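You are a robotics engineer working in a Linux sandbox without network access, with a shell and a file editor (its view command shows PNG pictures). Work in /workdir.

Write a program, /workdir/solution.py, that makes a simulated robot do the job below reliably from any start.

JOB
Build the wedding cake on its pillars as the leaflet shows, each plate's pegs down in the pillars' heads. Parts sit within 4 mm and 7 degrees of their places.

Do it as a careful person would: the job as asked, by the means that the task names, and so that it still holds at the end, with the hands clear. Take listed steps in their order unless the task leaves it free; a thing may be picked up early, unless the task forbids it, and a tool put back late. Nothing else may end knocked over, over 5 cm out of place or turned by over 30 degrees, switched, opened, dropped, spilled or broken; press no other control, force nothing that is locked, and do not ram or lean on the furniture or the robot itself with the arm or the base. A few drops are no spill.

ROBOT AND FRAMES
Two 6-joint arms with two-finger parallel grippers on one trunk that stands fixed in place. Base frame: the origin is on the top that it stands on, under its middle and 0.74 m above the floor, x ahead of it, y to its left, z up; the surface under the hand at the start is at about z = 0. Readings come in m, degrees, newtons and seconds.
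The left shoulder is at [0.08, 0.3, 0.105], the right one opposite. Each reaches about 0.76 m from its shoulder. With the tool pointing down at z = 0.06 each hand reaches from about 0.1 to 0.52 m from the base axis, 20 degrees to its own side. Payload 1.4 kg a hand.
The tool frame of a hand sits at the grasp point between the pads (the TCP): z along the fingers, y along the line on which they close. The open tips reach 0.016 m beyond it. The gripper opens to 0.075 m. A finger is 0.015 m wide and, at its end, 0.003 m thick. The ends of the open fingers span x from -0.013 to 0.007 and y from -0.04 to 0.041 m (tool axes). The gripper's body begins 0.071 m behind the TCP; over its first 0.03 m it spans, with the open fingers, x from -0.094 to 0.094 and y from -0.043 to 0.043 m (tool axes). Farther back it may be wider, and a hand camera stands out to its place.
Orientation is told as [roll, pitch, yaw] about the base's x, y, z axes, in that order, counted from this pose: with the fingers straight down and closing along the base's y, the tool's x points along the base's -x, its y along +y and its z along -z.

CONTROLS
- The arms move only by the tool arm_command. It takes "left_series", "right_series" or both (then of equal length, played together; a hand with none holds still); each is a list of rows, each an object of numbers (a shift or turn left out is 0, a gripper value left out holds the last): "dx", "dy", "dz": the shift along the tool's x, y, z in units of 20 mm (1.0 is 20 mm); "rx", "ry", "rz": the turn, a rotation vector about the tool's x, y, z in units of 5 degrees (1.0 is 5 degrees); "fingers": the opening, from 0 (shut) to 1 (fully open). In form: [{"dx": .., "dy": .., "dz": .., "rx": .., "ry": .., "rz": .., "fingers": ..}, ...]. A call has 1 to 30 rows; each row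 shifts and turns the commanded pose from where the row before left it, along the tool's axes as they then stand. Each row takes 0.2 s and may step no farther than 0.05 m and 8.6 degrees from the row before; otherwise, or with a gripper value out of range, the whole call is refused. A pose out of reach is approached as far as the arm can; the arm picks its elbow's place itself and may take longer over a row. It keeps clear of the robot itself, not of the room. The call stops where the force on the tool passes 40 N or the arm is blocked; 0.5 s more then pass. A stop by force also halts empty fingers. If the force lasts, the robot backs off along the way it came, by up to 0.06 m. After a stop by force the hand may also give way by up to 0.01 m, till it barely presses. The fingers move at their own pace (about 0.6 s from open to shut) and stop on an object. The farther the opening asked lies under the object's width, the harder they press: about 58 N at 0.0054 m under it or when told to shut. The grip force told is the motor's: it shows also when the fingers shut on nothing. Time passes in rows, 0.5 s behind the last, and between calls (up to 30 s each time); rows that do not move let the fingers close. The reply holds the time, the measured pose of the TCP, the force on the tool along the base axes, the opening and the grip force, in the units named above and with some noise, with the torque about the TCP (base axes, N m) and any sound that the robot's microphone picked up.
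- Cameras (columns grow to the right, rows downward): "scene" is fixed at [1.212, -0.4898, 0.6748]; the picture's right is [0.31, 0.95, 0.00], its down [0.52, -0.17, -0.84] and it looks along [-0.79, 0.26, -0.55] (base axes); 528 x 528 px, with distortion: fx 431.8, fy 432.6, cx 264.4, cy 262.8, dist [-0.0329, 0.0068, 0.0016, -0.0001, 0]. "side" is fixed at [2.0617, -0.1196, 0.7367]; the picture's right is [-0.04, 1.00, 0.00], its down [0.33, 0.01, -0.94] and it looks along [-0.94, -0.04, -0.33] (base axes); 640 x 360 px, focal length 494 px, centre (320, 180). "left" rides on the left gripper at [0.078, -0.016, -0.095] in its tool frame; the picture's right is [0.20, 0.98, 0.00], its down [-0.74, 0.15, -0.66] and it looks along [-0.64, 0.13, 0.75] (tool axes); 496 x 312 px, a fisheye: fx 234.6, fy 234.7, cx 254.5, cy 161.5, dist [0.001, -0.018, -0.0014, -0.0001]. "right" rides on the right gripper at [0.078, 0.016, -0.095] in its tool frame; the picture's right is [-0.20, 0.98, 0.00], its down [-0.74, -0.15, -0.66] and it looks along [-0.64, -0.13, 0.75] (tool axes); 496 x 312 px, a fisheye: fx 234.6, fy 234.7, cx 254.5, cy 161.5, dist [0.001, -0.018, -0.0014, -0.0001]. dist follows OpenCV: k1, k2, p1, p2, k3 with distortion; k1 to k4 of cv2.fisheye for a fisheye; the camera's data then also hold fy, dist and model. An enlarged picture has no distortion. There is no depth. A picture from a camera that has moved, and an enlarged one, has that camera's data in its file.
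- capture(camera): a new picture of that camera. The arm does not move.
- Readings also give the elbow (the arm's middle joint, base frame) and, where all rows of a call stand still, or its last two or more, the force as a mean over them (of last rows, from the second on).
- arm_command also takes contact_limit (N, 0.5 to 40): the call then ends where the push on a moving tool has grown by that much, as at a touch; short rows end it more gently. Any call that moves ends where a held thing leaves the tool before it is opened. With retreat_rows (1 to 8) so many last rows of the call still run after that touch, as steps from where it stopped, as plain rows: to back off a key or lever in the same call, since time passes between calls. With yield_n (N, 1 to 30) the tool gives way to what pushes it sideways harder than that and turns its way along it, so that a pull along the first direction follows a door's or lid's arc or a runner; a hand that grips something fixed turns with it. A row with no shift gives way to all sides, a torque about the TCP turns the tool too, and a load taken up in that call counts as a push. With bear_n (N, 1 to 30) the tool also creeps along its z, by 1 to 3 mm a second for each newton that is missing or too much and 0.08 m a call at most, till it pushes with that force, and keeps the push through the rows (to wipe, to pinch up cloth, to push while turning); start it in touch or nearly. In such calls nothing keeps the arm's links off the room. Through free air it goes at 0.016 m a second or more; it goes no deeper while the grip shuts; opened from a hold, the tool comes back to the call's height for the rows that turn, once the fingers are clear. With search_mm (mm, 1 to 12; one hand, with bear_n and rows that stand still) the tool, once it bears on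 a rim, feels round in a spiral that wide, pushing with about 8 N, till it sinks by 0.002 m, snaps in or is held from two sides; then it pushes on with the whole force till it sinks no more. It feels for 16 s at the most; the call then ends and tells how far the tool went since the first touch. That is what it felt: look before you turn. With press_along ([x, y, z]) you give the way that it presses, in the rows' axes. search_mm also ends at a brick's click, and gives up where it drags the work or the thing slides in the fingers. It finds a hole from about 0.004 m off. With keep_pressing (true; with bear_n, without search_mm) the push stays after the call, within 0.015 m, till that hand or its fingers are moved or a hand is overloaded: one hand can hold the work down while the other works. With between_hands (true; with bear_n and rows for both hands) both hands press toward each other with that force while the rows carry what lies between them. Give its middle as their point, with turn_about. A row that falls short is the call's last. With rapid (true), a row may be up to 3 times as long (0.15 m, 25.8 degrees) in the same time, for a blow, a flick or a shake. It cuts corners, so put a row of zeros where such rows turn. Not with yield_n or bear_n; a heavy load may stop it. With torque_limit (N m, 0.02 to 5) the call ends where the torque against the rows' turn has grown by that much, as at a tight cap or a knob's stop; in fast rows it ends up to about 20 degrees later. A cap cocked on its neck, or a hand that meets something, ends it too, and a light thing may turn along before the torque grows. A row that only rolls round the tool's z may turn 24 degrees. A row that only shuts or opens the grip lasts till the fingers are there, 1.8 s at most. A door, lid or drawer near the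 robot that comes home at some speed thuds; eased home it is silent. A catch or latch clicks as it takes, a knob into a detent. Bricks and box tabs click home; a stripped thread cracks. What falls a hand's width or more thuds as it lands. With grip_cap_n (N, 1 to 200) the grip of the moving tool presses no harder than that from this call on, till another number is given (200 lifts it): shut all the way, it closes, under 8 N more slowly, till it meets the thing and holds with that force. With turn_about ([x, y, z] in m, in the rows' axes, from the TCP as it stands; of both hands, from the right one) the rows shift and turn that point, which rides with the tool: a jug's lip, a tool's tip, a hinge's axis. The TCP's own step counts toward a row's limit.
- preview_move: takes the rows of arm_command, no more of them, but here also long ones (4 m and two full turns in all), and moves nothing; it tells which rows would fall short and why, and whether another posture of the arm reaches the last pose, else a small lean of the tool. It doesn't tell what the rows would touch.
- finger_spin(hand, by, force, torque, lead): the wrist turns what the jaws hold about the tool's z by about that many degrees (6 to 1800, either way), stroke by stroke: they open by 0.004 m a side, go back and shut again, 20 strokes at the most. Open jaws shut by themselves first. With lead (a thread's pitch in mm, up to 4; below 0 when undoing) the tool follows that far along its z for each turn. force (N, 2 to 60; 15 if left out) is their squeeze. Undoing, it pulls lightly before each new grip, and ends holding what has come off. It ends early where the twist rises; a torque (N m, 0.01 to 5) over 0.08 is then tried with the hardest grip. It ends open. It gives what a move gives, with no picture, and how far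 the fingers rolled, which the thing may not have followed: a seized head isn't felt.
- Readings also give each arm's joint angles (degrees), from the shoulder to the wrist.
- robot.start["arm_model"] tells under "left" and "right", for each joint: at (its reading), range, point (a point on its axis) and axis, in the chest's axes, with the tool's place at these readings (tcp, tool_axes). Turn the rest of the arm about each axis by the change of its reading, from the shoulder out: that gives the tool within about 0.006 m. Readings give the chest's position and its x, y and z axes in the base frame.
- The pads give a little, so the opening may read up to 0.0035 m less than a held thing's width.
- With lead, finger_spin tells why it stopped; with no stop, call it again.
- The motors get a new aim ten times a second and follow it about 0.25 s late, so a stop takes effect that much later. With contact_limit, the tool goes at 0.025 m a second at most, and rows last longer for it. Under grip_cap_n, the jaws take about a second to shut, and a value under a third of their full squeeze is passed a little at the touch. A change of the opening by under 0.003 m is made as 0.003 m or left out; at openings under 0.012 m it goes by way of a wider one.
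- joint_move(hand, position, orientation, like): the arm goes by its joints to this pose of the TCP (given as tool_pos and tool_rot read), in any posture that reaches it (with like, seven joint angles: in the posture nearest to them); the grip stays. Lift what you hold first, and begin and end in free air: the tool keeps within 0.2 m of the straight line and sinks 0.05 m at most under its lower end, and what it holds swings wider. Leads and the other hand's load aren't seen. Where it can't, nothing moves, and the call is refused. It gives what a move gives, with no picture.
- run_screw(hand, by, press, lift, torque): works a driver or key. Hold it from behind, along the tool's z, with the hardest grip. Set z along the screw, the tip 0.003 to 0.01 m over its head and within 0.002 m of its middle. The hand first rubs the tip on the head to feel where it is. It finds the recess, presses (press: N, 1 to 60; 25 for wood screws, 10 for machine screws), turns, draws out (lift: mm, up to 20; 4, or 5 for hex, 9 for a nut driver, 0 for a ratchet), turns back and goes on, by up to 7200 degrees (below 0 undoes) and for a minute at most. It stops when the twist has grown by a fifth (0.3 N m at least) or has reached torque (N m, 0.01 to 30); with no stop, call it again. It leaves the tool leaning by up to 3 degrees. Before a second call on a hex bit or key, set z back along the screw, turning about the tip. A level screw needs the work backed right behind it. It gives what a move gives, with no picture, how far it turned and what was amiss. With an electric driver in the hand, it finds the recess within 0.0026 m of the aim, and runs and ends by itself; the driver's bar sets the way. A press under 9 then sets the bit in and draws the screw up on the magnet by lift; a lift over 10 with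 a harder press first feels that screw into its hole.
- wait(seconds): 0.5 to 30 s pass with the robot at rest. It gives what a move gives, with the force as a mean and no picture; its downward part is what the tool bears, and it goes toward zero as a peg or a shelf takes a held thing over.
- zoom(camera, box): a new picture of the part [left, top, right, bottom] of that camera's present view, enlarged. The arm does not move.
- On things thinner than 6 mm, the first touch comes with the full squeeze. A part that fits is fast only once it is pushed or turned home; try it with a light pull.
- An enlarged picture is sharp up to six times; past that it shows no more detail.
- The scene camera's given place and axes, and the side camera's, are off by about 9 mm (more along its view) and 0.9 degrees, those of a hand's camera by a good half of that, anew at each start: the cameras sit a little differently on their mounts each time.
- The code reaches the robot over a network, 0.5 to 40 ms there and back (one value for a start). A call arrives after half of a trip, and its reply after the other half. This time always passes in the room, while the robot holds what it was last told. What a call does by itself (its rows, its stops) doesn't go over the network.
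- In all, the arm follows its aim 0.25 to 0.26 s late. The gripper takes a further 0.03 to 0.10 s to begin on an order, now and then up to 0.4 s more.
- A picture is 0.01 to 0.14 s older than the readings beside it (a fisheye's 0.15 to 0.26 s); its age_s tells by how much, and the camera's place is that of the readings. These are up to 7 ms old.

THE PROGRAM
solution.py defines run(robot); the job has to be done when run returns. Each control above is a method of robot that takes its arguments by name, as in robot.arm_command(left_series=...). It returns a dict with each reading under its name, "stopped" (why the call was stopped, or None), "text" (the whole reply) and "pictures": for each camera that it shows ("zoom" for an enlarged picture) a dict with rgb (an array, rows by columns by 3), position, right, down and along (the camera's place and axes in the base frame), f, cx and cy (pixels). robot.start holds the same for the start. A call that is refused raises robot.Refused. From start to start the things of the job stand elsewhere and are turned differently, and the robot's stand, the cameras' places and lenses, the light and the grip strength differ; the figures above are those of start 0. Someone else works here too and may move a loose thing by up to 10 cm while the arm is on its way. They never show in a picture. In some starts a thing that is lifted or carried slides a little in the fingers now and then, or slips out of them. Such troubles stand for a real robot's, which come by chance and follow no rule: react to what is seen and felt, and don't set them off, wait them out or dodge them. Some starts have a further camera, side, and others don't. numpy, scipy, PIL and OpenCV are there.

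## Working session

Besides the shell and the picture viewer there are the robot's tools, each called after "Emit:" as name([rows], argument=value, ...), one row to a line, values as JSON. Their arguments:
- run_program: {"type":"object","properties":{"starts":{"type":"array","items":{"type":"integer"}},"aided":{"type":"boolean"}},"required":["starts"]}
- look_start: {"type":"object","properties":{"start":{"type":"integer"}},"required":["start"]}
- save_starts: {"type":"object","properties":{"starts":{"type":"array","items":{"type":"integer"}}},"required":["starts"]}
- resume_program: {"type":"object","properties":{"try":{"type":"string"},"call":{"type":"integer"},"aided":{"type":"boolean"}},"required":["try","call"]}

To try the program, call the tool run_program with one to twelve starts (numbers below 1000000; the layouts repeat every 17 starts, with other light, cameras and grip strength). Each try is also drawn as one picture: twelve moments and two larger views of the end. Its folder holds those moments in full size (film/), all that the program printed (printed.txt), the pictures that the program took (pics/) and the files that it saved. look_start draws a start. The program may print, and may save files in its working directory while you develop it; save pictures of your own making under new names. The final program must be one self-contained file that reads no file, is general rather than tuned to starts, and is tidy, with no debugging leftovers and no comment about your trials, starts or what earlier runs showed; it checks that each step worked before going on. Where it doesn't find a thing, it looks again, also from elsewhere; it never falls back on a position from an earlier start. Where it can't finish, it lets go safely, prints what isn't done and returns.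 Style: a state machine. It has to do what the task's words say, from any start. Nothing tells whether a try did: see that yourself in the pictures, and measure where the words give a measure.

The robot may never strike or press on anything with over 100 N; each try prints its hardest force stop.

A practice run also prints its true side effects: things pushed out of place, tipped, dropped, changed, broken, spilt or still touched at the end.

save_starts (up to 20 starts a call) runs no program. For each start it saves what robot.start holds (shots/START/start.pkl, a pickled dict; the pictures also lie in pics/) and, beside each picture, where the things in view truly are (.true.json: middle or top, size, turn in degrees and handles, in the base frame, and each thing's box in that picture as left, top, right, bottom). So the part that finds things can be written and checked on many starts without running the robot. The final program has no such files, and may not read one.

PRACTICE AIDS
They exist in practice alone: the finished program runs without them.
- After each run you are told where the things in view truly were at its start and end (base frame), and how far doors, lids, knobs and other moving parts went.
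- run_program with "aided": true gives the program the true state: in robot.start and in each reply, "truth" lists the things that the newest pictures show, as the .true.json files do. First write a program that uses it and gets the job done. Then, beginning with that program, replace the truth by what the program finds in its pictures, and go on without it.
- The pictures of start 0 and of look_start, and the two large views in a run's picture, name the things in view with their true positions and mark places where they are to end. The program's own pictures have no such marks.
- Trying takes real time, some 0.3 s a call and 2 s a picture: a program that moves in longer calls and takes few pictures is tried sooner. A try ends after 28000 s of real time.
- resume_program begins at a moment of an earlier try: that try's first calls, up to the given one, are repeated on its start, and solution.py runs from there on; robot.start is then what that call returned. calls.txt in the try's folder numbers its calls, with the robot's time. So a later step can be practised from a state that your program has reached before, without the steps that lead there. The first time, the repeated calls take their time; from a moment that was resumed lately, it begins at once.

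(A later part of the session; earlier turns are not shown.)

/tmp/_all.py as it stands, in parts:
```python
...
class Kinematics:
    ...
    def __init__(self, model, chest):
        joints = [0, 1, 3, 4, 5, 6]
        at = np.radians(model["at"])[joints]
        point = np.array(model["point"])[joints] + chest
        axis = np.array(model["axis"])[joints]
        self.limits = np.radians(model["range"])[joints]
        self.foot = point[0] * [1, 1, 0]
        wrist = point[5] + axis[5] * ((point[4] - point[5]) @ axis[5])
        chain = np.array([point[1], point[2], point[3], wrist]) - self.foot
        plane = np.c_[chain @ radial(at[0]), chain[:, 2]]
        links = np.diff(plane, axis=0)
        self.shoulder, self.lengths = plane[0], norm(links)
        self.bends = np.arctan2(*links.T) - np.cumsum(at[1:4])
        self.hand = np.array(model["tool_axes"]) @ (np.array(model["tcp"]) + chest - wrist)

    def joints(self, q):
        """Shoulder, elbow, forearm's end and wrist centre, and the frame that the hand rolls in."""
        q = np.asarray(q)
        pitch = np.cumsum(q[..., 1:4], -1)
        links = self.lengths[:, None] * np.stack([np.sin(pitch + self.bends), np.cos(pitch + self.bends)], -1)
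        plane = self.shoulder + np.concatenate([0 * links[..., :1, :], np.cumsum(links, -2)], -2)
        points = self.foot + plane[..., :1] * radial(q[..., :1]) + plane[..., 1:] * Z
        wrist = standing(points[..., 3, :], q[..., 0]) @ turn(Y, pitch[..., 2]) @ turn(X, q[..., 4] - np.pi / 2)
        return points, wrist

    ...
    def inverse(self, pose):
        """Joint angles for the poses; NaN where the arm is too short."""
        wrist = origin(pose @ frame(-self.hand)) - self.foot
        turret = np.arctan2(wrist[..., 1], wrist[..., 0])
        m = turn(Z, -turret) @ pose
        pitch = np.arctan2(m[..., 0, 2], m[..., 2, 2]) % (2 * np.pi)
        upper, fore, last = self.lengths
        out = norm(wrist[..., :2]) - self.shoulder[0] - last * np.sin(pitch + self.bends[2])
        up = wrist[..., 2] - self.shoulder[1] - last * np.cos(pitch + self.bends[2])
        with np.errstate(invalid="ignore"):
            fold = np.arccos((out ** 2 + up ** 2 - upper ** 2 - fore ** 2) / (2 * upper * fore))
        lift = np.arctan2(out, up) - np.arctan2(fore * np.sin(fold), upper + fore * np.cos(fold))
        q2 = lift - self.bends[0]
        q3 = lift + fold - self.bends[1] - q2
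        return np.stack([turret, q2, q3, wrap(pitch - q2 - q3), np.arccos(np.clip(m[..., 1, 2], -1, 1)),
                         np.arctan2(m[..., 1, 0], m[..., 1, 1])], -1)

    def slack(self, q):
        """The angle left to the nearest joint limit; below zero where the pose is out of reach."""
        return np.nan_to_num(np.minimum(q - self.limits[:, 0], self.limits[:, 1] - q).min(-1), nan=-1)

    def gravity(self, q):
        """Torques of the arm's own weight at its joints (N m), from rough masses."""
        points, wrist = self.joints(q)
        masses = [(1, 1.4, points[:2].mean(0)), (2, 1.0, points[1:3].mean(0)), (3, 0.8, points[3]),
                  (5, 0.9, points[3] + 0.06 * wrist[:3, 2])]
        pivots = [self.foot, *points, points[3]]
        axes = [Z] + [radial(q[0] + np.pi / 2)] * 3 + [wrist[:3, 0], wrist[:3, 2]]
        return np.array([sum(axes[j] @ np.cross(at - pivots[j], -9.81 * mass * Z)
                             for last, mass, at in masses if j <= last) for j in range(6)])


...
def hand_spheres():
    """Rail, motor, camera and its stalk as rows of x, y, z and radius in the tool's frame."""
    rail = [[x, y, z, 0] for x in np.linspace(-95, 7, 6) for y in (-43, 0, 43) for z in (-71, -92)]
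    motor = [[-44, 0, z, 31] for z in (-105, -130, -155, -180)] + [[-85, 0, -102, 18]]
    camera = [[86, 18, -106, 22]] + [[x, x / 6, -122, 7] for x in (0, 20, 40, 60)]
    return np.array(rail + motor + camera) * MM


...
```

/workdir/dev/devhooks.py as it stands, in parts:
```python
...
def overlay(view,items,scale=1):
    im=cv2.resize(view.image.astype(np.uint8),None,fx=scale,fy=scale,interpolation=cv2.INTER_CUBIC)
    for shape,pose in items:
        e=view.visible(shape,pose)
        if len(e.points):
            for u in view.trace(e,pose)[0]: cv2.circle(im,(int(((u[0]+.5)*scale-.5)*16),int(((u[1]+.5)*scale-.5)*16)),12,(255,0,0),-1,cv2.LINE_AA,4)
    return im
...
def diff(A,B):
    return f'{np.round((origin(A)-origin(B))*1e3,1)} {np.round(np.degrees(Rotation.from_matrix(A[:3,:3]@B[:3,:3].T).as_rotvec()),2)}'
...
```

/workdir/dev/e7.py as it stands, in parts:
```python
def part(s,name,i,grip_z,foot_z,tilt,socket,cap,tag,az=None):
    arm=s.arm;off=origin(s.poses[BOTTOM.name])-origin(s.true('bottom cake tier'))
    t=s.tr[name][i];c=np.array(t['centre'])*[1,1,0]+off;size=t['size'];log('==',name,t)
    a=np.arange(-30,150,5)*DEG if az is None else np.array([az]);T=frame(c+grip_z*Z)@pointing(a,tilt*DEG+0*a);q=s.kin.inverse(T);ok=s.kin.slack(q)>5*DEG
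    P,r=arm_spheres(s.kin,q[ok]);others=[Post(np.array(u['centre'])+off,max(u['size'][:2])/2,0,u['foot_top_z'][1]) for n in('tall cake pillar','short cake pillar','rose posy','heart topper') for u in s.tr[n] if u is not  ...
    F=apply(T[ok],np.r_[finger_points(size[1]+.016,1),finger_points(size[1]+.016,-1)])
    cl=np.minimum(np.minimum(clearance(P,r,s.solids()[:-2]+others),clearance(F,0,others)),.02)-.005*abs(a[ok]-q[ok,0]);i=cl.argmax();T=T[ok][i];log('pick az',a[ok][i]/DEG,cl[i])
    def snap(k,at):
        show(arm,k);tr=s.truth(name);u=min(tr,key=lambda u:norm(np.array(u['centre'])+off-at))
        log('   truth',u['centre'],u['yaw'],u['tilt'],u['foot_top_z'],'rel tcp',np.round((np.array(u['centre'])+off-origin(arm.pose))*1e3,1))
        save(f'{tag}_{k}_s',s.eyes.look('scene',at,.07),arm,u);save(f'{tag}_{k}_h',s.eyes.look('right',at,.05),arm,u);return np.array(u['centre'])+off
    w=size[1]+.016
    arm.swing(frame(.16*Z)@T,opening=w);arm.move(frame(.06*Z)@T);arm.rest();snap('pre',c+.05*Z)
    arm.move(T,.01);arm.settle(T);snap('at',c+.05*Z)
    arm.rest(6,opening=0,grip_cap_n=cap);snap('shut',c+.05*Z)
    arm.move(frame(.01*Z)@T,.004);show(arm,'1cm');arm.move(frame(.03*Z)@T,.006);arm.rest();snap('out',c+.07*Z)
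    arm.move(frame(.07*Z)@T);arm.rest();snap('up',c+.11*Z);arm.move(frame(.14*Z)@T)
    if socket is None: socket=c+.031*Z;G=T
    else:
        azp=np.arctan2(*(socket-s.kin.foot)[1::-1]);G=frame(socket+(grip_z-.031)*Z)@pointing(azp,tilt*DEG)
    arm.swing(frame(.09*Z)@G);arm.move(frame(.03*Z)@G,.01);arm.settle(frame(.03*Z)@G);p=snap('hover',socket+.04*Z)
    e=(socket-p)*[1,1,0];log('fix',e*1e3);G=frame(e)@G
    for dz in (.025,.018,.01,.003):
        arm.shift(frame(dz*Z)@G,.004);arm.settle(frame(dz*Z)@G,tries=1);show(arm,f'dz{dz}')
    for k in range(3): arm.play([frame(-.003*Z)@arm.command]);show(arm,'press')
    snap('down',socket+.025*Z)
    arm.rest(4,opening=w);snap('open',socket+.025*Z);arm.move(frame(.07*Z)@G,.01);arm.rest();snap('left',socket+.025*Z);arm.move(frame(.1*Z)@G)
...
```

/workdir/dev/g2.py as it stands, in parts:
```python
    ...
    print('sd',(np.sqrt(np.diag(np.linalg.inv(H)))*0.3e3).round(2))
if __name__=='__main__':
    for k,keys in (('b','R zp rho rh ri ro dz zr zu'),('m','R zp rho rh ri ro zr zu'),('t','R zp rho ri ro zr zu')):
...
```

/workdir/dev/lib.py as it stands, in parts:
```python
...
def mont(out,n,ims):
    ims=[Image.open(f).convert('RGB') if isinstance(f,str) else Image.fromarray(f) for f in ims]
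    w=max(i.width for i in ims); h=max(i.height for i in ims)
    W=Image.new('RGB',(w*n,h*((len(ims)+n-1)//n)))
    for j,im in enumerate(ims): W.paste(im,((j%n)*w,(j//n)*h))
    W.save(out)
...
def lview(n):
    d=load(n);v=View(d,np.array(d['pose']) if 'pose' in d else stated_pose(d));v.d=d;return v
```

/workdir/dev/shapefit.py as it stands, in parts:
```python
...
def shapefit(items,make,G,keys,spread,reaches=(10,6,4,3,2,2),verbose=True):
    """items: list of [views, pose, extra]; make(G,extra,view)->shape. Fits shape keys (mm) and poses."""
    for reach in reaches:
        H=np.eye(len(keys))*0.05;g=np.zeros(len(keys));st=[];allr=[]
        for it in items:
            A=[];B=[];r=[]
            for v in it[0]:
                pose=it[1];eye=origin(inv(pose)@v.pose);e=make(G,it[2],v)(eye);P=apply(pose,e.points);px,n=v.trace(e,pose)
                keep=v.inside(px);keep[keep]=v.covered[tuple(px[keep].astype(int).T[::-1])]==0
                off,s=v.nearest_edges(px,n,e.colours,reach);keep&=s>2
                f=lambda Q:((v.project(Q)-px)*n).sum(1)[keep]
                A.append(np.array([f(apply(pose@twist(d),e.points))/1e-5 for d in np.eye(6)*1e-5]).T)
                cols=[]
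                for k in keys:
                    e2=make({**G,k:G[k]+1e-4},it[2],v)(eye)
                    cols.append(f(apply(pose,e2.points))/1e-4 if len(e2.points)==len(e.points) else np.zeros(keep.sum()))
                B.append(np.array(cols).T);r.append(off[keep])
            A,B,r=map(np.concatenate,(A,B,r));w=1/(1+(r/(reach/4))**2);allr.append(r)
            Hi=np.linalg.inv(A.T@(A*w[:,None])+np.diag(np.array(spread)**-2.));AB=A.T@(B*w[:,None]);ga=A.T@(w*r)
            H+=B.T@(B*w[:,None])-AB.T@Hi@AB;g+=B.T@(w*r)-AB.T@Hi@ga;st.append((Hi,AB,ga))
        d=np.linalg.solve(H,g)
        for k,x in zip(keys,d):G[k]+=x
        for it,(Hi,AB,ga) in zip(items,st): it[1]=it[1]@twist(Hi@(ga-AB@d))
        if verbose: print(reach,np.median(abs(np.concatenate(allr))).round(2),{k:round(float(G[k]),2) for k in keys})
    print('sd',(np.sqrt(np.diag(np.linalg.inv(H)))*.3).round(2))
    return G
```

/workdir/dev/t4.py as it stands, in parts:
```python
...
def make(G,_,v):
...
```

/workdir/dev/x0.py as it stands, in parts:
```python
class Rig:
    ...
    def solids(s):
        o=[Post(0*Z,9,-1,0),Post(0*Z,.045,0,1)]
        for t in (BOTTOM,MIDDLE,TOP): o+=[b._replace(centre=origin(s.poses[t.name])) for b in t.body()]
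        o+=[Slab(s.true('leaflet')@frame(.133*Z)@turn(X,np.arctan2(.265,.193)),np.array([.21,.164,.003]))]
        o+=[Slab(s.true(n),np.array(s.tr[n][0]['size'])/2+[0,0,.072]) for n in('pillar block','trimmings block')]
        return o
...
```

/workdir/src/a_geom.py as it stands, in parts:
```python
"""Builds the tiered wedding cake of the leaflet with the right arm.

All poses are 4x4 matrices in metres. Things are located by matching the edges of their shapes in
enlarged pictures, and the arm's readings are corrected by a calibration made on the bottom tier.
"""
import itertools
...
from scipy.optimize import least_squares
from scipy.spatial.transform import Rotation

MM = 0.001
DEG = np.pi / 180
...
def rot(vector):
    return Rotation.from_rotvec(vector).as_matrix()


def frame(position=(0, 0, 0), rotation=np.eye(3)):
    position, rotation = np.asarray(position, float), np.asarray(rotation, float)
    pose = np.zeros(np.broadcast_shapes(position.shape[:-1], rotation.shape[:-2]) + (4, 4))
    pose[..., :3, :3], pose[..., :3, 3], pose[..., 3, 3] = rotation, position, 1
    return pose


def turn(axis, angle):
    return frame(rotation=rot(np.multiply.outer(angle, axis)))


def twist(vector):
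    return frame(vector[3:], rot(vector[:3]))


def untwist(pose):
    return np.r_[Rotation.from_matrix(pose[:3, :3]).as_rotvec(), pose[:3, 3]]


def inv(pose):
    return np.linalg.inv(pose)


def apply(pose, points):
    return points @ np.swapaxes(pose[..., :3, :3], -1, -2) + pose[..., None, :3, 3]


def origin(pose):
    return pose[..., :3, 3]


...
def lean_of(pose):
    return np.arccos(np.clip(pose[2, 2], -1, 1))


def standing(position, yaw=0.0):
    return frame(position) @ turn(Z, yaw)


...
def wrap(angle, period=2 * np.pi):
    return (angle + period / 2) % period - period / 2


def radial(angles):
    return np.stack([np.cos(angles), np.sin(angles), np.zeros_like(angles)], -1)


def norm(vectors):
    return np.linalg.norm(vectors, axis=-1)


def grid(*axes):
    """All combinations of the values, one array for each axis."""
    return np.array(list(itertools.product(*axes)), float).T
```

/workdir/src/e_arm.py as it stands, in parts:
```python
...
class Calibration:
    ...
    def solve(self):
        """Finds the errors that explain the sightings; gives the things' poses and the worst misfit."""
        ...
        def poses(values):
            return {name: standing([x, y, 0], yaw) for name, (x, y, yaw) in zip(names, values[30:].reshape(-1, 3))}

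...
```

View /tmp/m.png

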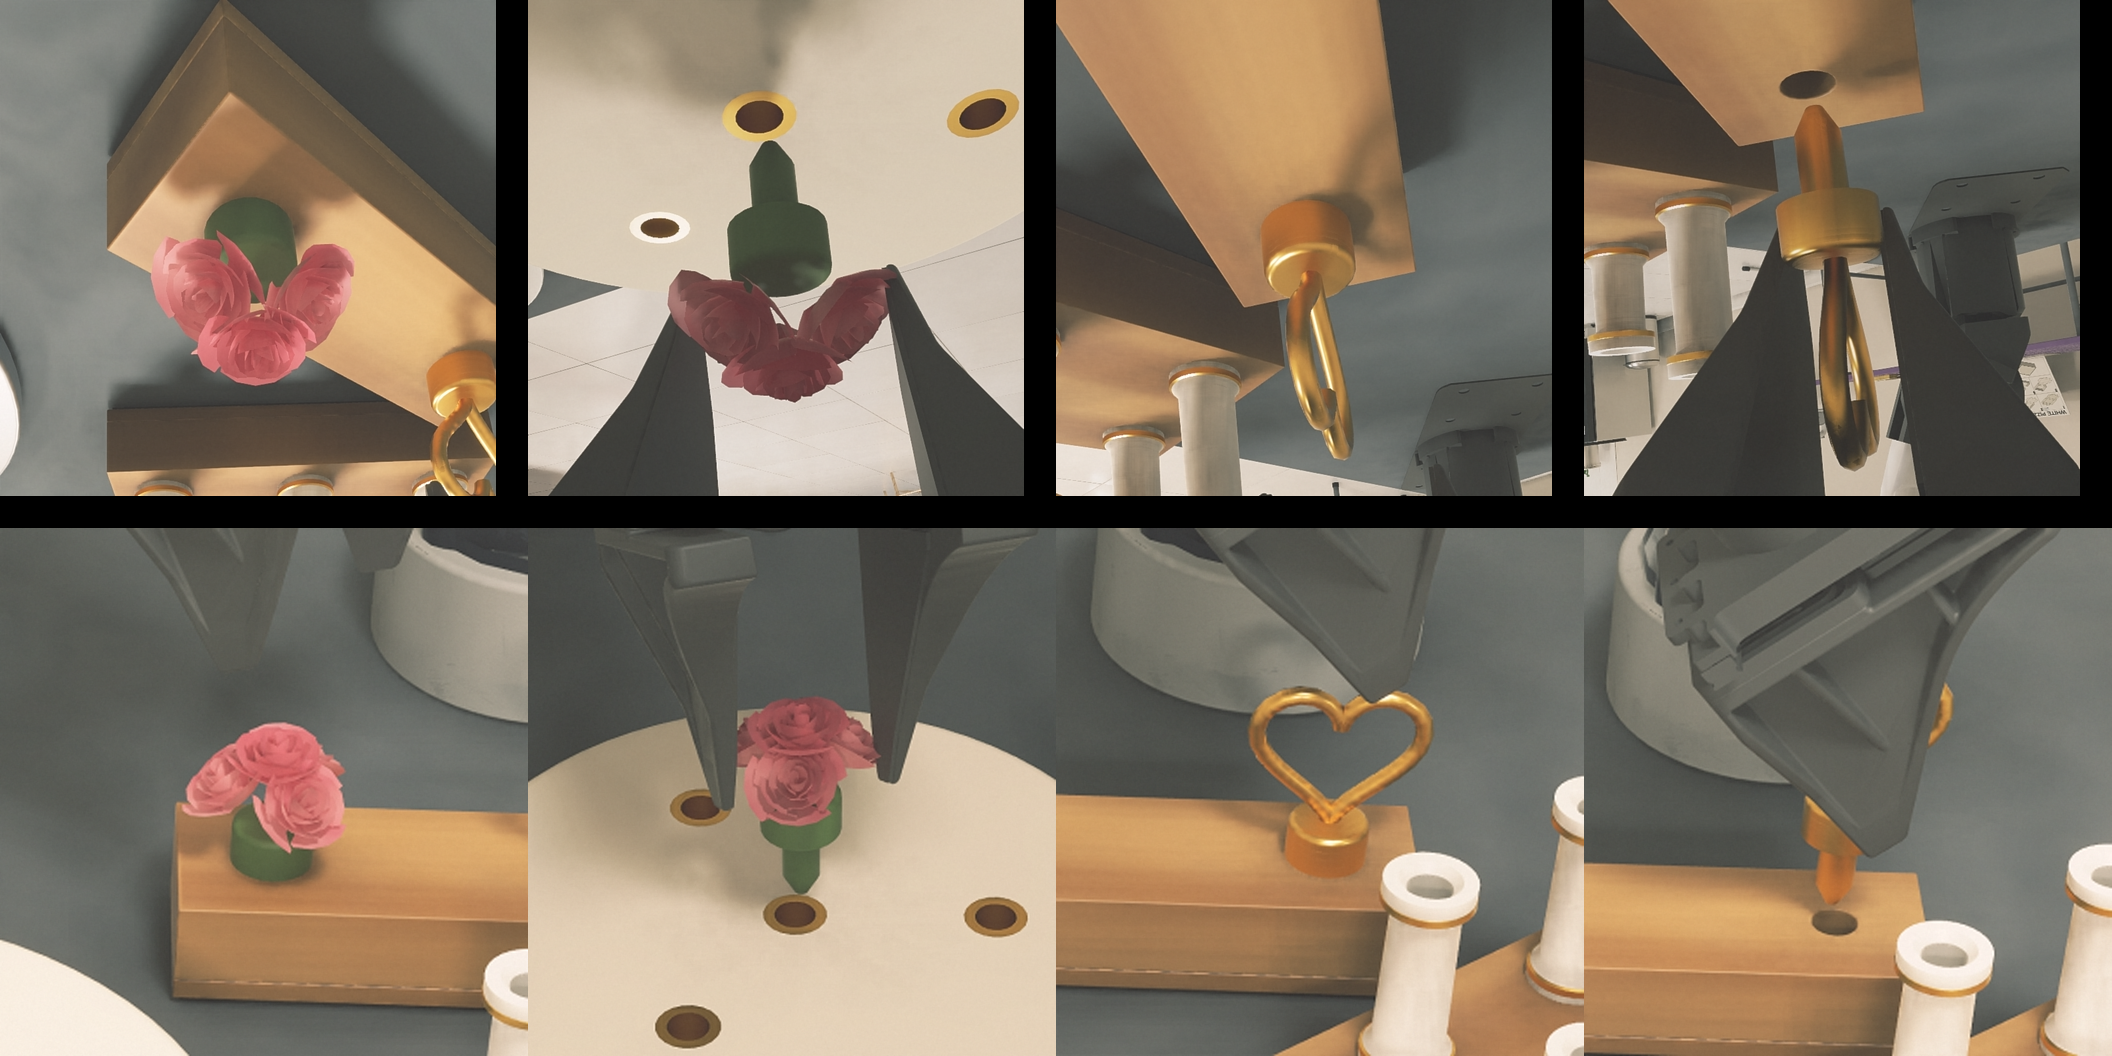

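```bash
cd /workdir; mkdir -p old; cp -r src old/src_ctx2; python3 - <<'EOF'
s=open('src/a_geom.py').read()
s=s.replace('''"""Builds the tiered wedding cake of the leaflet with the right arm.

All poses are 4x4 matrices in metres. Things are located by matching the edges of their shapes in
enlarged pictures, and the arm's readings are corrected by a calibration made on the bottom tier.
"""''','''"""Builds the tiered wedding cake that the leaflet shows.

Things are located by matching the edges of their shapes in enlarged pictures, and the readings of
both arms are calibrated on the bottom tier. Small parts are set into their sockets under the hand's
camera. A tier is pinched by the rim of its plate and handed to the other arm, which can hold it
level over the pillars. Poses are 4x4 matrices; lengths are in metres and angles in radians.
"""''')
s=s.replace("from scipy.spatial.transform","from scipy.spatial.distance import cdist\nfrom scipy.spatial.transform")
s=s.replace('''def twist(vector):
    return frame(vector[3:], rot(vector[:3]))''','''def twist(vector):
    return frame(vector[..., 3:], rot(vector[..., :3]))''')
s=s.replace('''def norm(vectors):
    return np.linalg.norm(vectors, axis=-1)
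''','''def norm(vectors):
    return np.sqrt((vectors * vectors).sum(-1))


def unit(vectors):
    return vectors / (norm(vectors)[..., None] + 1e-12)
''')
open('src/a_geom.py','w').write(s)
EOF
cat > src/b_kin.py <<'EOF'

# ---------------------------------------------------------------- solids

class Solid(namedtuple("Solid", "pose half round")):
    """A box, or a cylinder along z, about the origin of its pose."""

    def moved(self, pose):
        return self._replace(pose=pose @ self.pose)

    def grown(self, by):
        return self._replace(half=self.half + by)

    def local(self, points):
        return (points - origin(self.pose)) @ self.pose[:3, :3]

    def distance(self, points):
        local = self.local(points)
        beyond = np.abs(local) - self.half
        side = norm(local[..., :2]) - self.half[0] if self.round else outside(beyond[..., 0], beyond[..., 1])
        return outside(side, beyond[..., 2])

    def hides(self, points, eye):
        start = self.local(points)
        ray = self.local(eye) - start + 1e-9
        near, far = np.sort([(-self.half - start) / ray, (self.half - start) / ray], 0)
        if self.round:
            a, b = (ray[:, :2] ** 2).sum(1), (start[:, :2] * ray[:, :2]).sum(1)
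            root = np.sqrt(np.maximum(b * b - a * ((start[:, :2] ** 2).sum(1) - self.half[0] ** 2), 0))
            near[:, 0], far[:, 0] = (-b - root) / a, (-b + root) / a
        return np.maximum(near.max(1), 0) < np.minimum(far.min(1), 1)

    def rims(self):
        """Points round both ends."""
        ring = radial(np.arange(16) * np.pi / 8)
        return apply(self.pose, np.r_[ring - Z, ring + Z] * self.half)


def post(radius, low, high, at=0 * Z):
    return Solid(frame(at + (low + high) / 2 * Z), np.array([radius, radius, (high - low) / 2]), True)


def slab(corner, opposite):
    return Solid(frame(np.add(corner, opposite) / 2), np.abs(np.subtract(corner, opposite)) / 2, False)


def outside(a, b):
    return np.hypot(np.maximum(a, 0), np.maximum(b, 0)) + np.minimum(np.maximum(a, b), 0)


class Balls(namedtuple("Balls", "centres radii")):
    def distance(self, points):
        return (cdist(points.reshape(-1, 3), self.centres) - self.radii).min(1).reshape(points.shape[:-1])

    def hides(self, points, eye):
        ray = unit(points - eye)
        along = np.minimum(ray @ (self.centres - eye).T, norm(points - eye)[:, None])
        return (norm(eye + along[..., None] * ray[:, None] - self.centres) < self.radii).any(1)


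def clearance(points, radii, solids):
    """The least gap between each set of spheres and the solids."""
    return np.min([(solid.distance(points) - radii).min(-1) for solid in solids], 0)


# ---------------------------------------------------------------- the arms' geometry

FINGER = np.array([  # along the tool's z: the far edge in x and the thickness; the near edge is straight
    [16, -6, 3], [8, -12, 4.5], [-2, -20, 6], [-12, -28, 8], [-21, -35, 12], [-30, -42, 16], [-45, -60, 22],
    [-58, -95, 24], [-71, -95, 24]]) * MM
FINGER_EDGE = 7 * MM
FULL_OPENING = 75 * MM
RAIL = slab(np.array([-95, -43, -92]) * MM, np.array([7, 43, -71]) * MM)


def finger_points(opening):
    return np.array([[x, side * (opening / 2 + y), z] for side in (-1, 1) for z, far, thick in FINGER
                     for x in np.linspace(far, FINGER_EDGE, 2 + int(-far / 0.03)) for y in (0, thick)])


def finger_solids(opening):
    return [slab([far, side * opening / 2, front], [FINGER_EDGE, side * (opening / 2 + thick), back])
            for side in (-1, 1) for front, (back, far, thick) in zip(FINGER[:, 0], FINGER[1:])]


class Kinematics:
    """Closed-form kinematics of an arm: a turret, three pitch joints, wrist yaw and roll."""

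    ELBOW_BACK = -55 * DEG      # the wall is behind the robot

    def __init__(self, model, chest):
        joints = [0, 1, 3, 4, 5, 6]
        point, axis = np.array(model["point"])[joints] + chest, np.array(model["axis"])[joints]
        self.handed = np.sign(axis[0, 2])
        signs = np.r_[self.handed, np.ones(5)]
        at = np.radians(model["at"])[joints] * signs
        self.limits = np.sort(np.radians(model["range"])[joints] * signs[:, None], 1)
        self.limits[1, 0] = self.ELBOW_BACK
        self.foot = point[0] * [1, 1, 0]
        wrist = point[5] + axis[5] * ((point[4] - point[5]) @ axis[5])
        chain = np.array([point[1], point[2], point[3], wrist]) - self.foot
        plane = np.c_[chain @ radial(at[0]), chain[:, 2]]
        links = np.diff(plane, axis=0)
        self.shoulder, self.lengths = plane[0], norm(links)
        self.bends = np.arctan2(*links.T) - np.cumsum(at[1:4])
        self.hand = np.array(model["tool_axes"]) @ (np.array(model["tcp"]) + chest - wrist)
        rail = [[x, y, z, 0] for x in np.linspace(-95, 7, 6) for y in (-43, 0, 43) for z in (-71, -92)]
        motor = [[-44, 0, z, 31] for z in (-105, -130, -155, -180)] + [[-85, 0, -102, 18]]
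        camera = [[86, 18, -106, 22]] + [[x, x / 6, -122, 7] for x in (0, 20, 40, 60)]
        self.hand_spheres = np.array(rail + motor + camera) * [1, self.handed, 1, 1] * MM

    def joints(self, q):
        """Shoulder, elbow, forearm's end and wrist centre, and the frame that the hand rolls in."""
        q = np.asarray(q)
        pitch = np.cumsum(q[..., 1:4], -1)
        links = self.lengths[:, None] * np.stack([np.sin(pitch + self.bends), np.cos(pitch + self.bends)], -1)
        plane = self.shoulder + np.concatenate([0 * links[..., :1, :], np.cumsum(links, -2)], -2)
        points = self.foot + plane[..., :1] * radial(q[..., :1]) + plane[..., 1:] * Z
        wrist = standing(points[..., 3, :], q[..., 0]) @ turn(Y, pitch[..., 2]) @ turn(X, q[..., 4] - np.pi / 2)
        return points, wrist

    def forward(self, q):
        return self.joints(q)[1] @ turn(Z, np.asarray(q)[..., 5]) @ frame(self.hand)

    def inverse(self, pose):
        """Joint angles for the poses; NaN where the arm is too short."""
        wrist = origin(pose @ frame(-self.hand)) - self.foot
        turret = np.arctan2(wrist[..., 1], wrist[..., 0])
        m = turn(Z, -turret) @ pose
        pitch = np.arctan2(m[..., 0, 2], m[..., 2, 2]) % (2 * np.pi)
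        upper, fore, last = self.lengths
        out = norm(wrist[..., :2]) - self.shoulder[0] - last * np.sin(pitch + self.bends[2])
        up = wrist[..., 2] - self.shoulder[1] - last * np.cos(pitch + self.bends[2])
        with np.errstate(invalid="ignore"):
            fold = np.arccos((out ** 2 + up ** 2 - upper ** 2 - fore ** 2) / (2 * upper * fore))
        lift = np.arctan2(out, up) - np.arctan2(fore * np.sin(fold), upper + fore * np.cos(fold))
        q2 = lift - self.bends[0]
        q3 = lift + fold - self.bends[1] - q2
        return np.stack([turret, q2, q3, wrap(pitch - q2 - q3), np.arccos(np.clip(m[..., 1, 2], -1, 1)),
                         np.arctan2(m[..., 1, 0], m[..., 1, 1])], -1)

    def slack(self, q):
        """The angle left to the nearest joint limit; below zero where the pose is out of reach."""
        return np.nan_to_num(np.minimum(q - self.limits[:, 0], self.limits[:, 1] - q).min(-1), nan=-1)

    def gravity(self, q):
        """Torques of the arm's own weight at its joints (N m), from rough masses."""
        points, wrist = self.joints(q)
        masses = [(1, 1.4, points[..., :2, :].mean(-2)), (2, 1.0, points[..., 1:3, :].mean(-2)),
                  (3, 0.8, points[..., 3, :]), (5, 0.9, points[..., 3, :] + 0.06 * wrist[..., :3, 2])]
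        pivots = [self.foot] + [points[..., k, :] for k in (0, 1, 2, 3, 3)]
        axes = [Z] + [radial(q[..., 0] + np.pi / 2)] * 3 + [wrist[..., :3, 0], wrist[..., :3, 2]]
        return np.stack([sum((axes[j] * np.cross(at - pivots[j], -9.81 * mass * Z)).sum(-1)
                             for last, mass, at in masses if j <= last) for j in range(6)], -1)

    def spheres(self, q):
        """Centres and radii for the links and for the hand without its fingers."""
        points, wrist = self.joints(q)
        share = np.linspace(0, 1, 7)[1:, None]
        links = [points[..., None, k, :] * (1 - share) + points[..., None, k + 1, :] * share for k in (0, 1)]
        motor = apply(wrist, np.array([[-0.065, 0, 0], [-0.065, 0, -0.035]]))
        hand = apply(self.forward(q), self.hand_spheres[:, :3])
        return np.concatenate([*links, motor, hand], -2), np.r_[[0.04] * 14, self.hand_spheres[:, 3]]
EOF
cat > src/c_shapes.py <<'EOF'


# ---------------------------------------------------------------- edges of shapes

ANY = np.zeros(3)                    # the colour change across an edge, going outwards
LIGHTER = np.ones(3) / 3
WARMER = np.array([1.0, 0.0, -1.0])
REDDER = np.array([1.0, -1.0, 0.0])
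BLUER = np.array([0.0, 0.0, 1.0])

Edges = namedtuple("Edges", "points tangents normals colours")


class Sketch:
    """Collects samples of the edges that a shape shows to an eye, in the shape's own frame."""

    def __init__(self, eye):
        self.eye, self.rows = eye, [np.zeros((0, 4, 3))]

    def add(self, points, tangents, normals, colour, keep=True):
        row = np.stack(np.broadcast_arrays(points, tangents, normals, colour), 1)
        self.rows.append(row[np.broadcast_to(keep, len(row))])

    def facing(self, points, normals):
        return (unit(self.eye - points) * normals).sum(-1)

    def line(self, start, end, normal, count, colour=ANY):
        share = (np.arange(count)[:, None] + 0.5) / count
        self.add(start + share * (end - start), unit(end - start), normal, colour)

    def circle(self, centre, radius, count, colour, on_wall=False):
        """A colour border on a level face, or one that runs round an upright wall."""
        out = radial(np.arange(count) * 2 * np.pi / count)
        points = centre + radius * out
        face, across = (out, Z) if on_wall else (Z, out)
        self.add(points, np.cross(Z, out), across, colour, self.facing(points, face) > 0.12)

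    def rim(self, centre, radius, fillet, side, count, colour=ANY):
        """The silhouette of a cylinder's rounded upper (side 1) or lower (side -1) rim."""
        out = radial(np.arange(count) * 2 * np.pi / count)
        core = centre + (radius - fillet) * out - side * fillet * Z
        ahead, up = ((self.eye - core) * out).sum(1), side * (self.eye - core)[:, 2]
        slope = np.arctan2(up, ahead) - np.sign(up) * np.arccos(np.minimum(fillet / np.hypot(ahead, up), 1))
        normals = out * np.cos(slope)[:, None] + side * Z * np.sin(slope)[:, None]
        self.add(core + fillet * normals, np.cross(Z, out), normals, colour, (slope >= 0) & (slope <= np.pi / 2))

    def flanks(self, foot, height, radius, count, colour=ANY, foot_radius=None):
        """The two silhouette lines of an upright cylinder, or of a cone with another radius at its foot."""
        away, foot_radius = self.eye - foot, radius if foot_radius is None else foot_radius
        share = (foot_radius + (radius - foot_radius) * away[2] / height) / norm(away[:2])
        if abs(share) < 0.9:
            for side in (-1, 1):
                out = radial(np.arctan2(away[1], away[0]) + side * np.arccos(share))
                self.line(foot + foot_radius * out, foot + radius * out + height * Z, out, count, colour)

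    def wire(self, path, radius, colour=ANY):
        """Both silhouettes of a round wire."""
        points, tangents = (path[1:] + path[:-1]) / 2, unit(np.diff(path, axis=0))
        across = np.cross(tangents, unit(self.eye - points))
        for normals in (unit(across), -unit(across)):
            self.add(points + radius * normals, tangents, normals, colour, norm(across) > 0.4)

    def box(self, solid, spacing, colour):
        """The silhouette of a box."""
        axes, middle = solid.pose[:3, :3].T * solid.half[:, None], origin(solid.pose)
        for i, a, b in itertools.product(range(3), (-1, 1), (-1, 1)):
            along, one, other = axes[i], a * axes[i - 1], b * axes[i - 2]
            at = middle + one + other
            if self.facing(at, one) * self.facing(at, other) < 0:
                self.line(at - along, at + along, unit(one) + unit(other), int(2 * norm(along) / spacing), colour)

    def edges(self, solids=()):
        rows = np.concatenate(self.rows)
        for solid in solids:
            rows = rows[~solid.hides(rows[:, 0], self.eye)]
        return Edges(*rows.swapaxes(0, 1))


def joined(*edges):
    return Edges(*map(np.concatenate, zip(*edges)))


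def finger_edges(opening):
    """The outline of the fingers' ends as the hand's camera sees it, in the tool's frame."""
    def shape(eye):
        sketch = Sketch(eye)
        for side in (-1, 1):
            strokes = [((7, 3.2, 14), (7, 6.7, -6), Y, 16), ((7, 8.7, -14), (7, 17.5, -35), Y, 16),
                       ((6.9, 1, 16), (6.9, 2, 16), Z, 3)]
            if opening / 2 - side * eye[1] > 8 * MM:
                strokes += [((4, 0.15, 16), (-4, 0.15, 16), -Y, 6), ((-7.4, 0.15, 13), (-25.5, 0.15, -10), -Y, 16)]
            for start, end, normal, count in strokes:
                ends = (np.array([start, end]) * MM + opening / 2 * Y) * [1, side, 1]
                sketch.line(*ends, normal * [1, side, 1], count, LIGHTER)
        return sketch.edges()
    return shape
EOF
cat > dev/fitparts.py <<'EOF'
from lib import *
from shapefit import shapefit
def peg(s,G,colour=ANY):
    s.flanks(-G['pc']*MM*Z,(G['pc']-1)*MM,G['pr']*MM,10,colour)
    s.flanks(-21.5*MM*Z,(21.5-G['pc'])*MM,G['pr']*MM,5,colour,foot_radius=G['pt']*MM)
def pillar(G,ex,v):
    H=ex['H']
    def shape(eye):
        s=Sketch(eye);g={k:x*MM for k,x in G.items()};h=H*MM
        if ex['out']: peg(s,G)
        s.flanks(8*MM*Z,h-19*MM,g['sr2'],16,foot_radius=g['sr'])
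        for z,c in ((g['b0'],WARMER),(g['b1'],-WARMER),(h-g['b2'],WARMER),(h-g['b3'],-WARMER)): s.circle(z*Z,g['br'],32,c,on_wall=True)
        s.rim(h*Z,g['fr'],.3*MM,1,40);s.rim(0*Z,g['fr'],.3*MM,-1,40)
        if eye[2]-h>.55*norm(eye[:2]): s.circle((h-g['bd'])*Z,g['bore'],24,LIGHTER)
        return s.edges() 
    return shape
def base(G,ex,v):
    def shape(eye):
        s=Sketch(eye);g={k:x*MM for k,x in G.items()}
        if ex['out']: peg(s,G)
        s.flanks(1*MM*Z,g['h']-3*MM,g['r'],8);s.rim(0*Z,g['r'],g['f0'],-1,48)
        if ex['kind']=='heart':
            t=np.linspace(.35,np.pi-.55,15)
            for side in (-1,1):
                s.wire(np.c_[side*g['hx']*np.sin(t)**3,0*t,g['hz']+g['hs']*(13*np.cos(t)-5*np.cos(2*t)-2*np.cos(3*t)-np.cos(4*t))/16],g['w'])
            s.rim(g['h']*Z,g['r'],1.5*MM,1,48)
        return s.edges()
    return shape
def hand_solids(d): return [x.grown(.7*MM).moved(np.array(d['tool'])) for x in finger_solids(d['opening'])+[RAIL]]
def items(tag,H,kind):
    out=[]
    for k in ('pre','at','out','up','hover','left'):
        for c in 'hs':
            v=lview(f'/workdir/runs/010_start13/{tag}_{k}_{c}');t=v.d['truth']
            T=standing(np.array(t['centre'])*[1,1,0]+[-.0102,.0007,t['foot_top_z'][0]+.022],np.radians(t['yaw']))
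            v.solids=hand_solids(v.d);out.append([[v],T,dict(H=H,kind=kind,out=k in('out','up','hover'))])
    return out
if __name__=='__main__':
    what=sys.argv[1]
    if what=='pillar':
        G=dict(pc=15,pr=5,pt=1.7,sr=10,sr2=9.5,b0=2.5,b1=4.5,b2=8,b3=6,br=12.2,fr=12,bd=3.5,bore=5.6);its=items('tall',56,'p')+items('short',40,'p');make=pillar
        body=lambda ex:[post(9*MM,0,ex['H']*MM-4*MM),post(11*MM,.5*MM,4*MM),post(11*MM,(ex['H']-8)*MM,(ex['H']-4.5)*MM)]
    elif what=='posy':
        G=dict(pc=15,pr=5,pt=1.7,r=11,h=12,f0=1);its=items('posy',39,'posy');make=base
        body=lambda ex:[post(10*MM,.5*MM,12*MM),post(21*MM,19*MM,30*MM)]
    else:
        G=dict(pc=15,pr=5,pt=1.7,r=11,h=12,f0=.5,hx=22.5,hz=36,hs=22,w=2.3);its=items('heart',55,'heart');make=base
        body=lambda ex:[post(10*MM,.5*MM,11*MM)]
    for it in its:
        it[0][0].solids+=[b.moved(it[1]) for b in body(it[2])]
        it[1]=fit(it[0],make(G,it[2],None),it[1],[.02,.02,.02,.002,.002,.002],reaches=(16,10,6)).pose
    keys=[k for k in G if not(what=='posy' and k=='h') and k!='fr']
    G=shapefit(its,make,G,keys,[.02,.02,.02,.002,.002,.002],reaches=(6,4,3,3,2,2))
    for it in its:
        v=it[0][0];t=v.d['truth'];F=fit(it[0],make(G,it[2],None),it[1],[.05]*3+[.01]*3)
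        print(np.round((origin(F.pose)-(np.array(t['centre'])*[1,1,0]+[-.0102,.0007,t['foot_top_z'][0]+.022]))*1e3,1),round(np.degrees(lean_of(F.pose)),1),t['tilt'],round(F.support,2),F.count)
    mont('/tmp/m.png',4,[overlay(it[0][0],[(make(G,it[2],None),it[1])]) for it in its[:12]])
EOF
python3 - <<'EOF'
s=open('/workdir/dev/shapefit.py').read()
s=s.replace("keep=v.inside(px);keep[keep]=v.covered[tuple(px[keep].astype(int).T[::-1])]==0","keep=v.inside(px)\n                for so in v.solids: keep&=~so.hides(P,origin(v.pose))")
open('/workdir/dev/shapefit.py','w').write(s)
EOF
cat > src/d_vision.py <<'EOF'


# ---------------------------------------------------------------- finding shapes in pictures

class View:
    """An enlarged picture, its camera's pose, and the solids that may stand before a thing in it."""

    def __init__(self, picture, pose):
        self.image = picture["rgb"].astype(np.float32)
        self.focal = picture["f"]
        self.centre = np.array([picture["cx"], picture["cy"]]) - 0.5
        self.pose = pose
        self.solids = []

    def local(self, points):
        return (points - origin(self.pose)) @ self.pose[:3, :3]

    def project(self, points):
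        local = self.local(points)
        return self.centre + self.focal * local[..., :2] / np.maximum(local[..., 2:], 1 * MM)

    def pixel_size(self, point):
        return norm(self.local(point)) / self.focal

    def inside(self, pixels):
        return ((pixels > 3) & (pixels < np.array(self.image.shape[1::-1]) - 4)).all(-1)

    def trace(self, edges, pose):
        """Where the edge samples fall in the picture, and their unit normals there."""
        pixels, along, across = (self.project(apply(pose, edges.points + 1e-4 * step))
                                 for step in (0, edges.tangents, edges.normals))
        normals = unit((along - pixels)[..., ::-1] * [1, -1])
        return pixels, normals * np.sign((normals * (across - pixels)).sum(-1, keepdims=True))

    def visible(self, shape, pose):
        """The shape's edge samples that lie in the picture with nothing in front of them."""
        edges = shape(origin(inv(pose) @ self.pose))
        points = apply(pose, edges.points)
        keep = self.inside(self.project(points)) & (self.local(points)[:, 2] > 20 * MM)
        for solid in self.solids:
            keep &= ~solid.hides(points, origin(self.pose))
        return Edges(*(part[keep] for part in edges))

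    def slopes(self, sigma):
        smooth = cv2.GaussianBlur(self.image, (0, 0), sigma)
        return [cv2.Sobel(smooth, -1, *order) * (sigma / 8) for order in ((1, 0), (0, 1))]

    def nearest_edges(self, pixels, normals, colours, reach):
        """Searches along each normal; gives the offset of the best edge and its contrast."""
        steps = np.arange(-reach - 3, reach + 3.01, 0.5)
        lines = pixels[:, None] + steps[:, None] * normals[:, None]
        aside = (normals[:, ::-1] * [1, -1])[:, None]
        profile = sum(cv2.remap(self.image, (lines + k * aside).astype(np.float32), None, cv2.INTER_LINEAR,
                                borderMode=cv2.BORDER_REPLICATE) for k in (-1, 0, 1)) / 3
        slope = contrast(2 * gaussian_filter1d(profile, 1.6, axis=1, order=1), colours[:, None])[:, 5:-5]
        left, mid, right, steps = slope[:, :-2], slope[:, 1:-1], slope[:, 2:], steps[6:-6]
        merit = np.where((mid >= left) & (mid > right), mid * np.exp(-0.8 * (steps / reach) ** 2), -1)
        best = np.arange(len(merit)), merit.argmax(1)
        bend = np.minimum(left[best] - 2 * mid[best] + right[best], -1e-6)
        return steps[best[1]] + np.clip(0.25 * (left[best] - right[best]) / bend, -0.5, 0.5), merit[best]


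def contrast(gradient, colours):
    return np.where(colours.any(-1), (gradient * colours).sum(-1), norm(gradient) / 1.7)


def sweep(view, slopes, shape, pose, shifts):
    """Scores the shape at the pose and at each of these shifts of it."""
    edges = shape(origin(inv(pose) @ view.pose))
    edges = Edges(*(part[::len(part) // 120 + 1] for part in edges))
    normals = view.trace(edges, pose)[1].astype(np.float32)
    pixels = view.project(apply(pose, edges.points) + shifts[:, None]).astype(np.float32)
    gx, gy = (cv2.remap(slope, pixels, None, cv2.INTER_LINEAR) for slope in slopes)
    nx, ny = normals[:, :1], normals[:, 1:]
    value = contrast(gx * nx + gy * ny, edges.colours.astype(np.float32)) - norm(gx * ny - gy * nx) / 1.7
    return np.tanh(value / 6).mean(1)


def search(view, shape, poses, shifts, step, count=1):
    """The best of the poses, each tried with each shift; those given lie well apart."""
    slopes = view.slopes(max(0.7 * step / view.pixel_size(origin(poses).mean(0)), 0.8))
    scores = np.concatenate([sweep(view, slopes, shape, pose, shifts) for pose in poses])
    places = (origin(poses)[:, None] + shifts).reshape(-1, 3)
    best = []
    for _ in range(count):
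        i = scores.argmax()
        best.append(frame(places[i], poses[i // len(shifts), :3, :3]))
        scores[norm(places - places[i]) < 3 * step] = -1
    return best


def lattice(span, step, *directions):
    """Shifts of up to `span` along the directions."""
    return grid(*[np.arange(-span, span + step / 2, step)] * len(directions)).T @ np.array(directions)


Fit = namedtuple("Fit", "pose information support count")


def fit(views, shape, pose, spread, reaches=(16, 10, 6, 4, 3, 2)):
    """Draws the shape onto the edges in the views. `spread` tells how far each of the six freedoms of
    its frame may stray; `support` is the share of its edges in view that were found."""
    prior, stiffness = pose, np.diag(np.asarray(spread, float) ** -2)
    for reach in reaches:
        slopes, offsets, count = [np.zeros((0, 6))], [np.zeros(0)], 0
        for view in views:
            edges = view.visible(shape, pose)
            points = edges.points
            count += len(points)
            if len(points):
                pixels, normals = view.trace(edges, pose)
                offset, strength = view.nearest_edges(pixels, normals, edges.colours, reach)
                local = view.local(apply(pose, points))
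                push = np.c_[normals, -(normals * local[:, :2]).sum(1) / local[:, 2]] * view.focal / local[:, 2:]
                push = push @ (inv(pose) @ view.pose)[:3, :3].T
                slopes.append(np.c_[np.cross(points, push), push][strength > 2])
                offsets.append(offset[strength > 2])
        slope, offset, step = np.concatenate(slopes), np.concatenate(offsets), np.zeros(6)
        strayed = untwist(inv(prior) @ pose)
        for scale in np.geomspace(reach / 2, reach / 5, 5):
            weight = 1 / (1 + ((offset - slope @ step) / scale) ** 2) / (reach / 2) ** 2
            information = slope.T @ (weight[:, None] * slope)
            step = np.linalg.solve(information + stiffness, slope.T @ (weight * offset) - stiffness @ strayed)
        pose = pose @ twist(step)
    return Fit(pose, information, (np.abs(offset - slope @ step) < 0.8).sum() / max(count, 1), count)
EOF
mkdir -p old/tmp; mv src/e_arm.py src/f_eyes.py old/tmp/; cd dev; python3 fitparts.py pillar
```

```text
6 1.37 {'pc': 16.02, 'pr': 5.11, 'pt': 2.12, 'sr': 9.64, 'sr2': 9.16, 'b0': 1.9, 'b1': 4.3, 'b2': 7.22, 'b3': 5.06, 'br': 11.94, 'bd': 2.87, 'bore': 5.75}
4 0.59 {'pc': 15.91, 'pr': 5.15, 'pt': 2.13, 'sr': 9.55, 'sr2': 9.13, 'b0': 1.93, 'b1': 4.44, 'b2': 6.87, 'b3': 4.65, 'br': 11.89, 'bd': 2.59, 'bore': 5.81}
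3 0.42 {'pc': 15.81, 'pr': 5.17, 'pt': 2.08, 'sr': 9.51, 'sr2': 9.13, 'b0': 1.96, 'b1': 4.51, 'b2': 6.75, 'b3': 4.5, 'br': 11.86, 'bd': 2.51, 'bore': 5.79}
3 0.36 {'pc': 15.74, 'pr': 5.17, 'pt': 2.05, 'sr': 9.5, 'sr2': 9.13, 'b0': 1.97, 'b1': 4.57, 'b2': 6.7, 'b3': 4.45, 'br': 11.84, 'bd': 2.49, 'bore': 5.79}
2 0.31 {'pc': 15.67, 'pr': 5.17, 'pt': 2.02, 'sr': 9.49, 'sr2': 9.12, 'b0': 2.02, 'b1': 4.66, 'b2': 6.67, 'b3': 4.4, 'br': 11.84, 'bd': 2.5, 'bore': 5.8}
2 0.28 {'pc': 15.64, 'pr': 5.18, 'pt': 2.01, 'sr': 9.48, 'sr2': 9.1, 'b0': 2.03, 'b1': 4.82, 'b2': 6.64, 'b3': 4.37, 'br': 11.84, 'bd': 2.51, 'bore': 5.81}
sd [0.04 0.01 0.02 0.01 0.01 0.02 0.02 0.03 0.03 0.01 0.02 0.01]
[-0.  -0.8  1.6] 0.3 0 0.74 135
[-8.2 -0.  -4.6] 2.0 0 0.82 56
[ 0.4 -0.7  0.8] 0.8 0 0.77 107
[-4.2  0.2 -1.4] 2.4 0 0.8 45
[ 0.3 -0.1  1.5] 1.0 1 0.75 110
[5.3 1.1 3.4] 1.6 1 0.81 94
[ 0.7 -0.4  0.9] 1.2 1 0.86 91
[4.5 0.6 2.3] 1.8 1 0.87 98
[-0.1 -1.5  0.6] 1.1 1 0.76 102
[1.9 0.  1.2] 1.2 1 0.75 142
[-0.1  0.4  0.7] 0.5 0 0.65 143
[-5.8 -1.5 -3.1] 2.3 0 0.81 77
[-0.2 -0.3  1.8] 0.3 0 0.8 147
[-11.7   0.5  -8.2] 3.1 0 0.83 58
[ 0.5 -1.   0.2] 1.9 0 0.73 103
[-9.5  0.5 -6.2] 3.6 0 0.91 43
[-0.  -0.5  1.9] 1.0 1 0.84 134
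[2.9 0.3 0.9] 1.8 1 0.79 90
[-0.6 -0.8  1.7] 1.1 1 0.76 134
[-0.1  0.4 -1.2] 1.9 1 0.83 70
[1.8 0.4 0.7] 1.7 1 0.76 87
[2.1 1.1 0.7] 1.8 1 0.8 91
[-0.2 -0.5  2.2] 0.3 0 0.8 141
[-11.3   0.4  -7.8] 3.2 0 0.83 59
```

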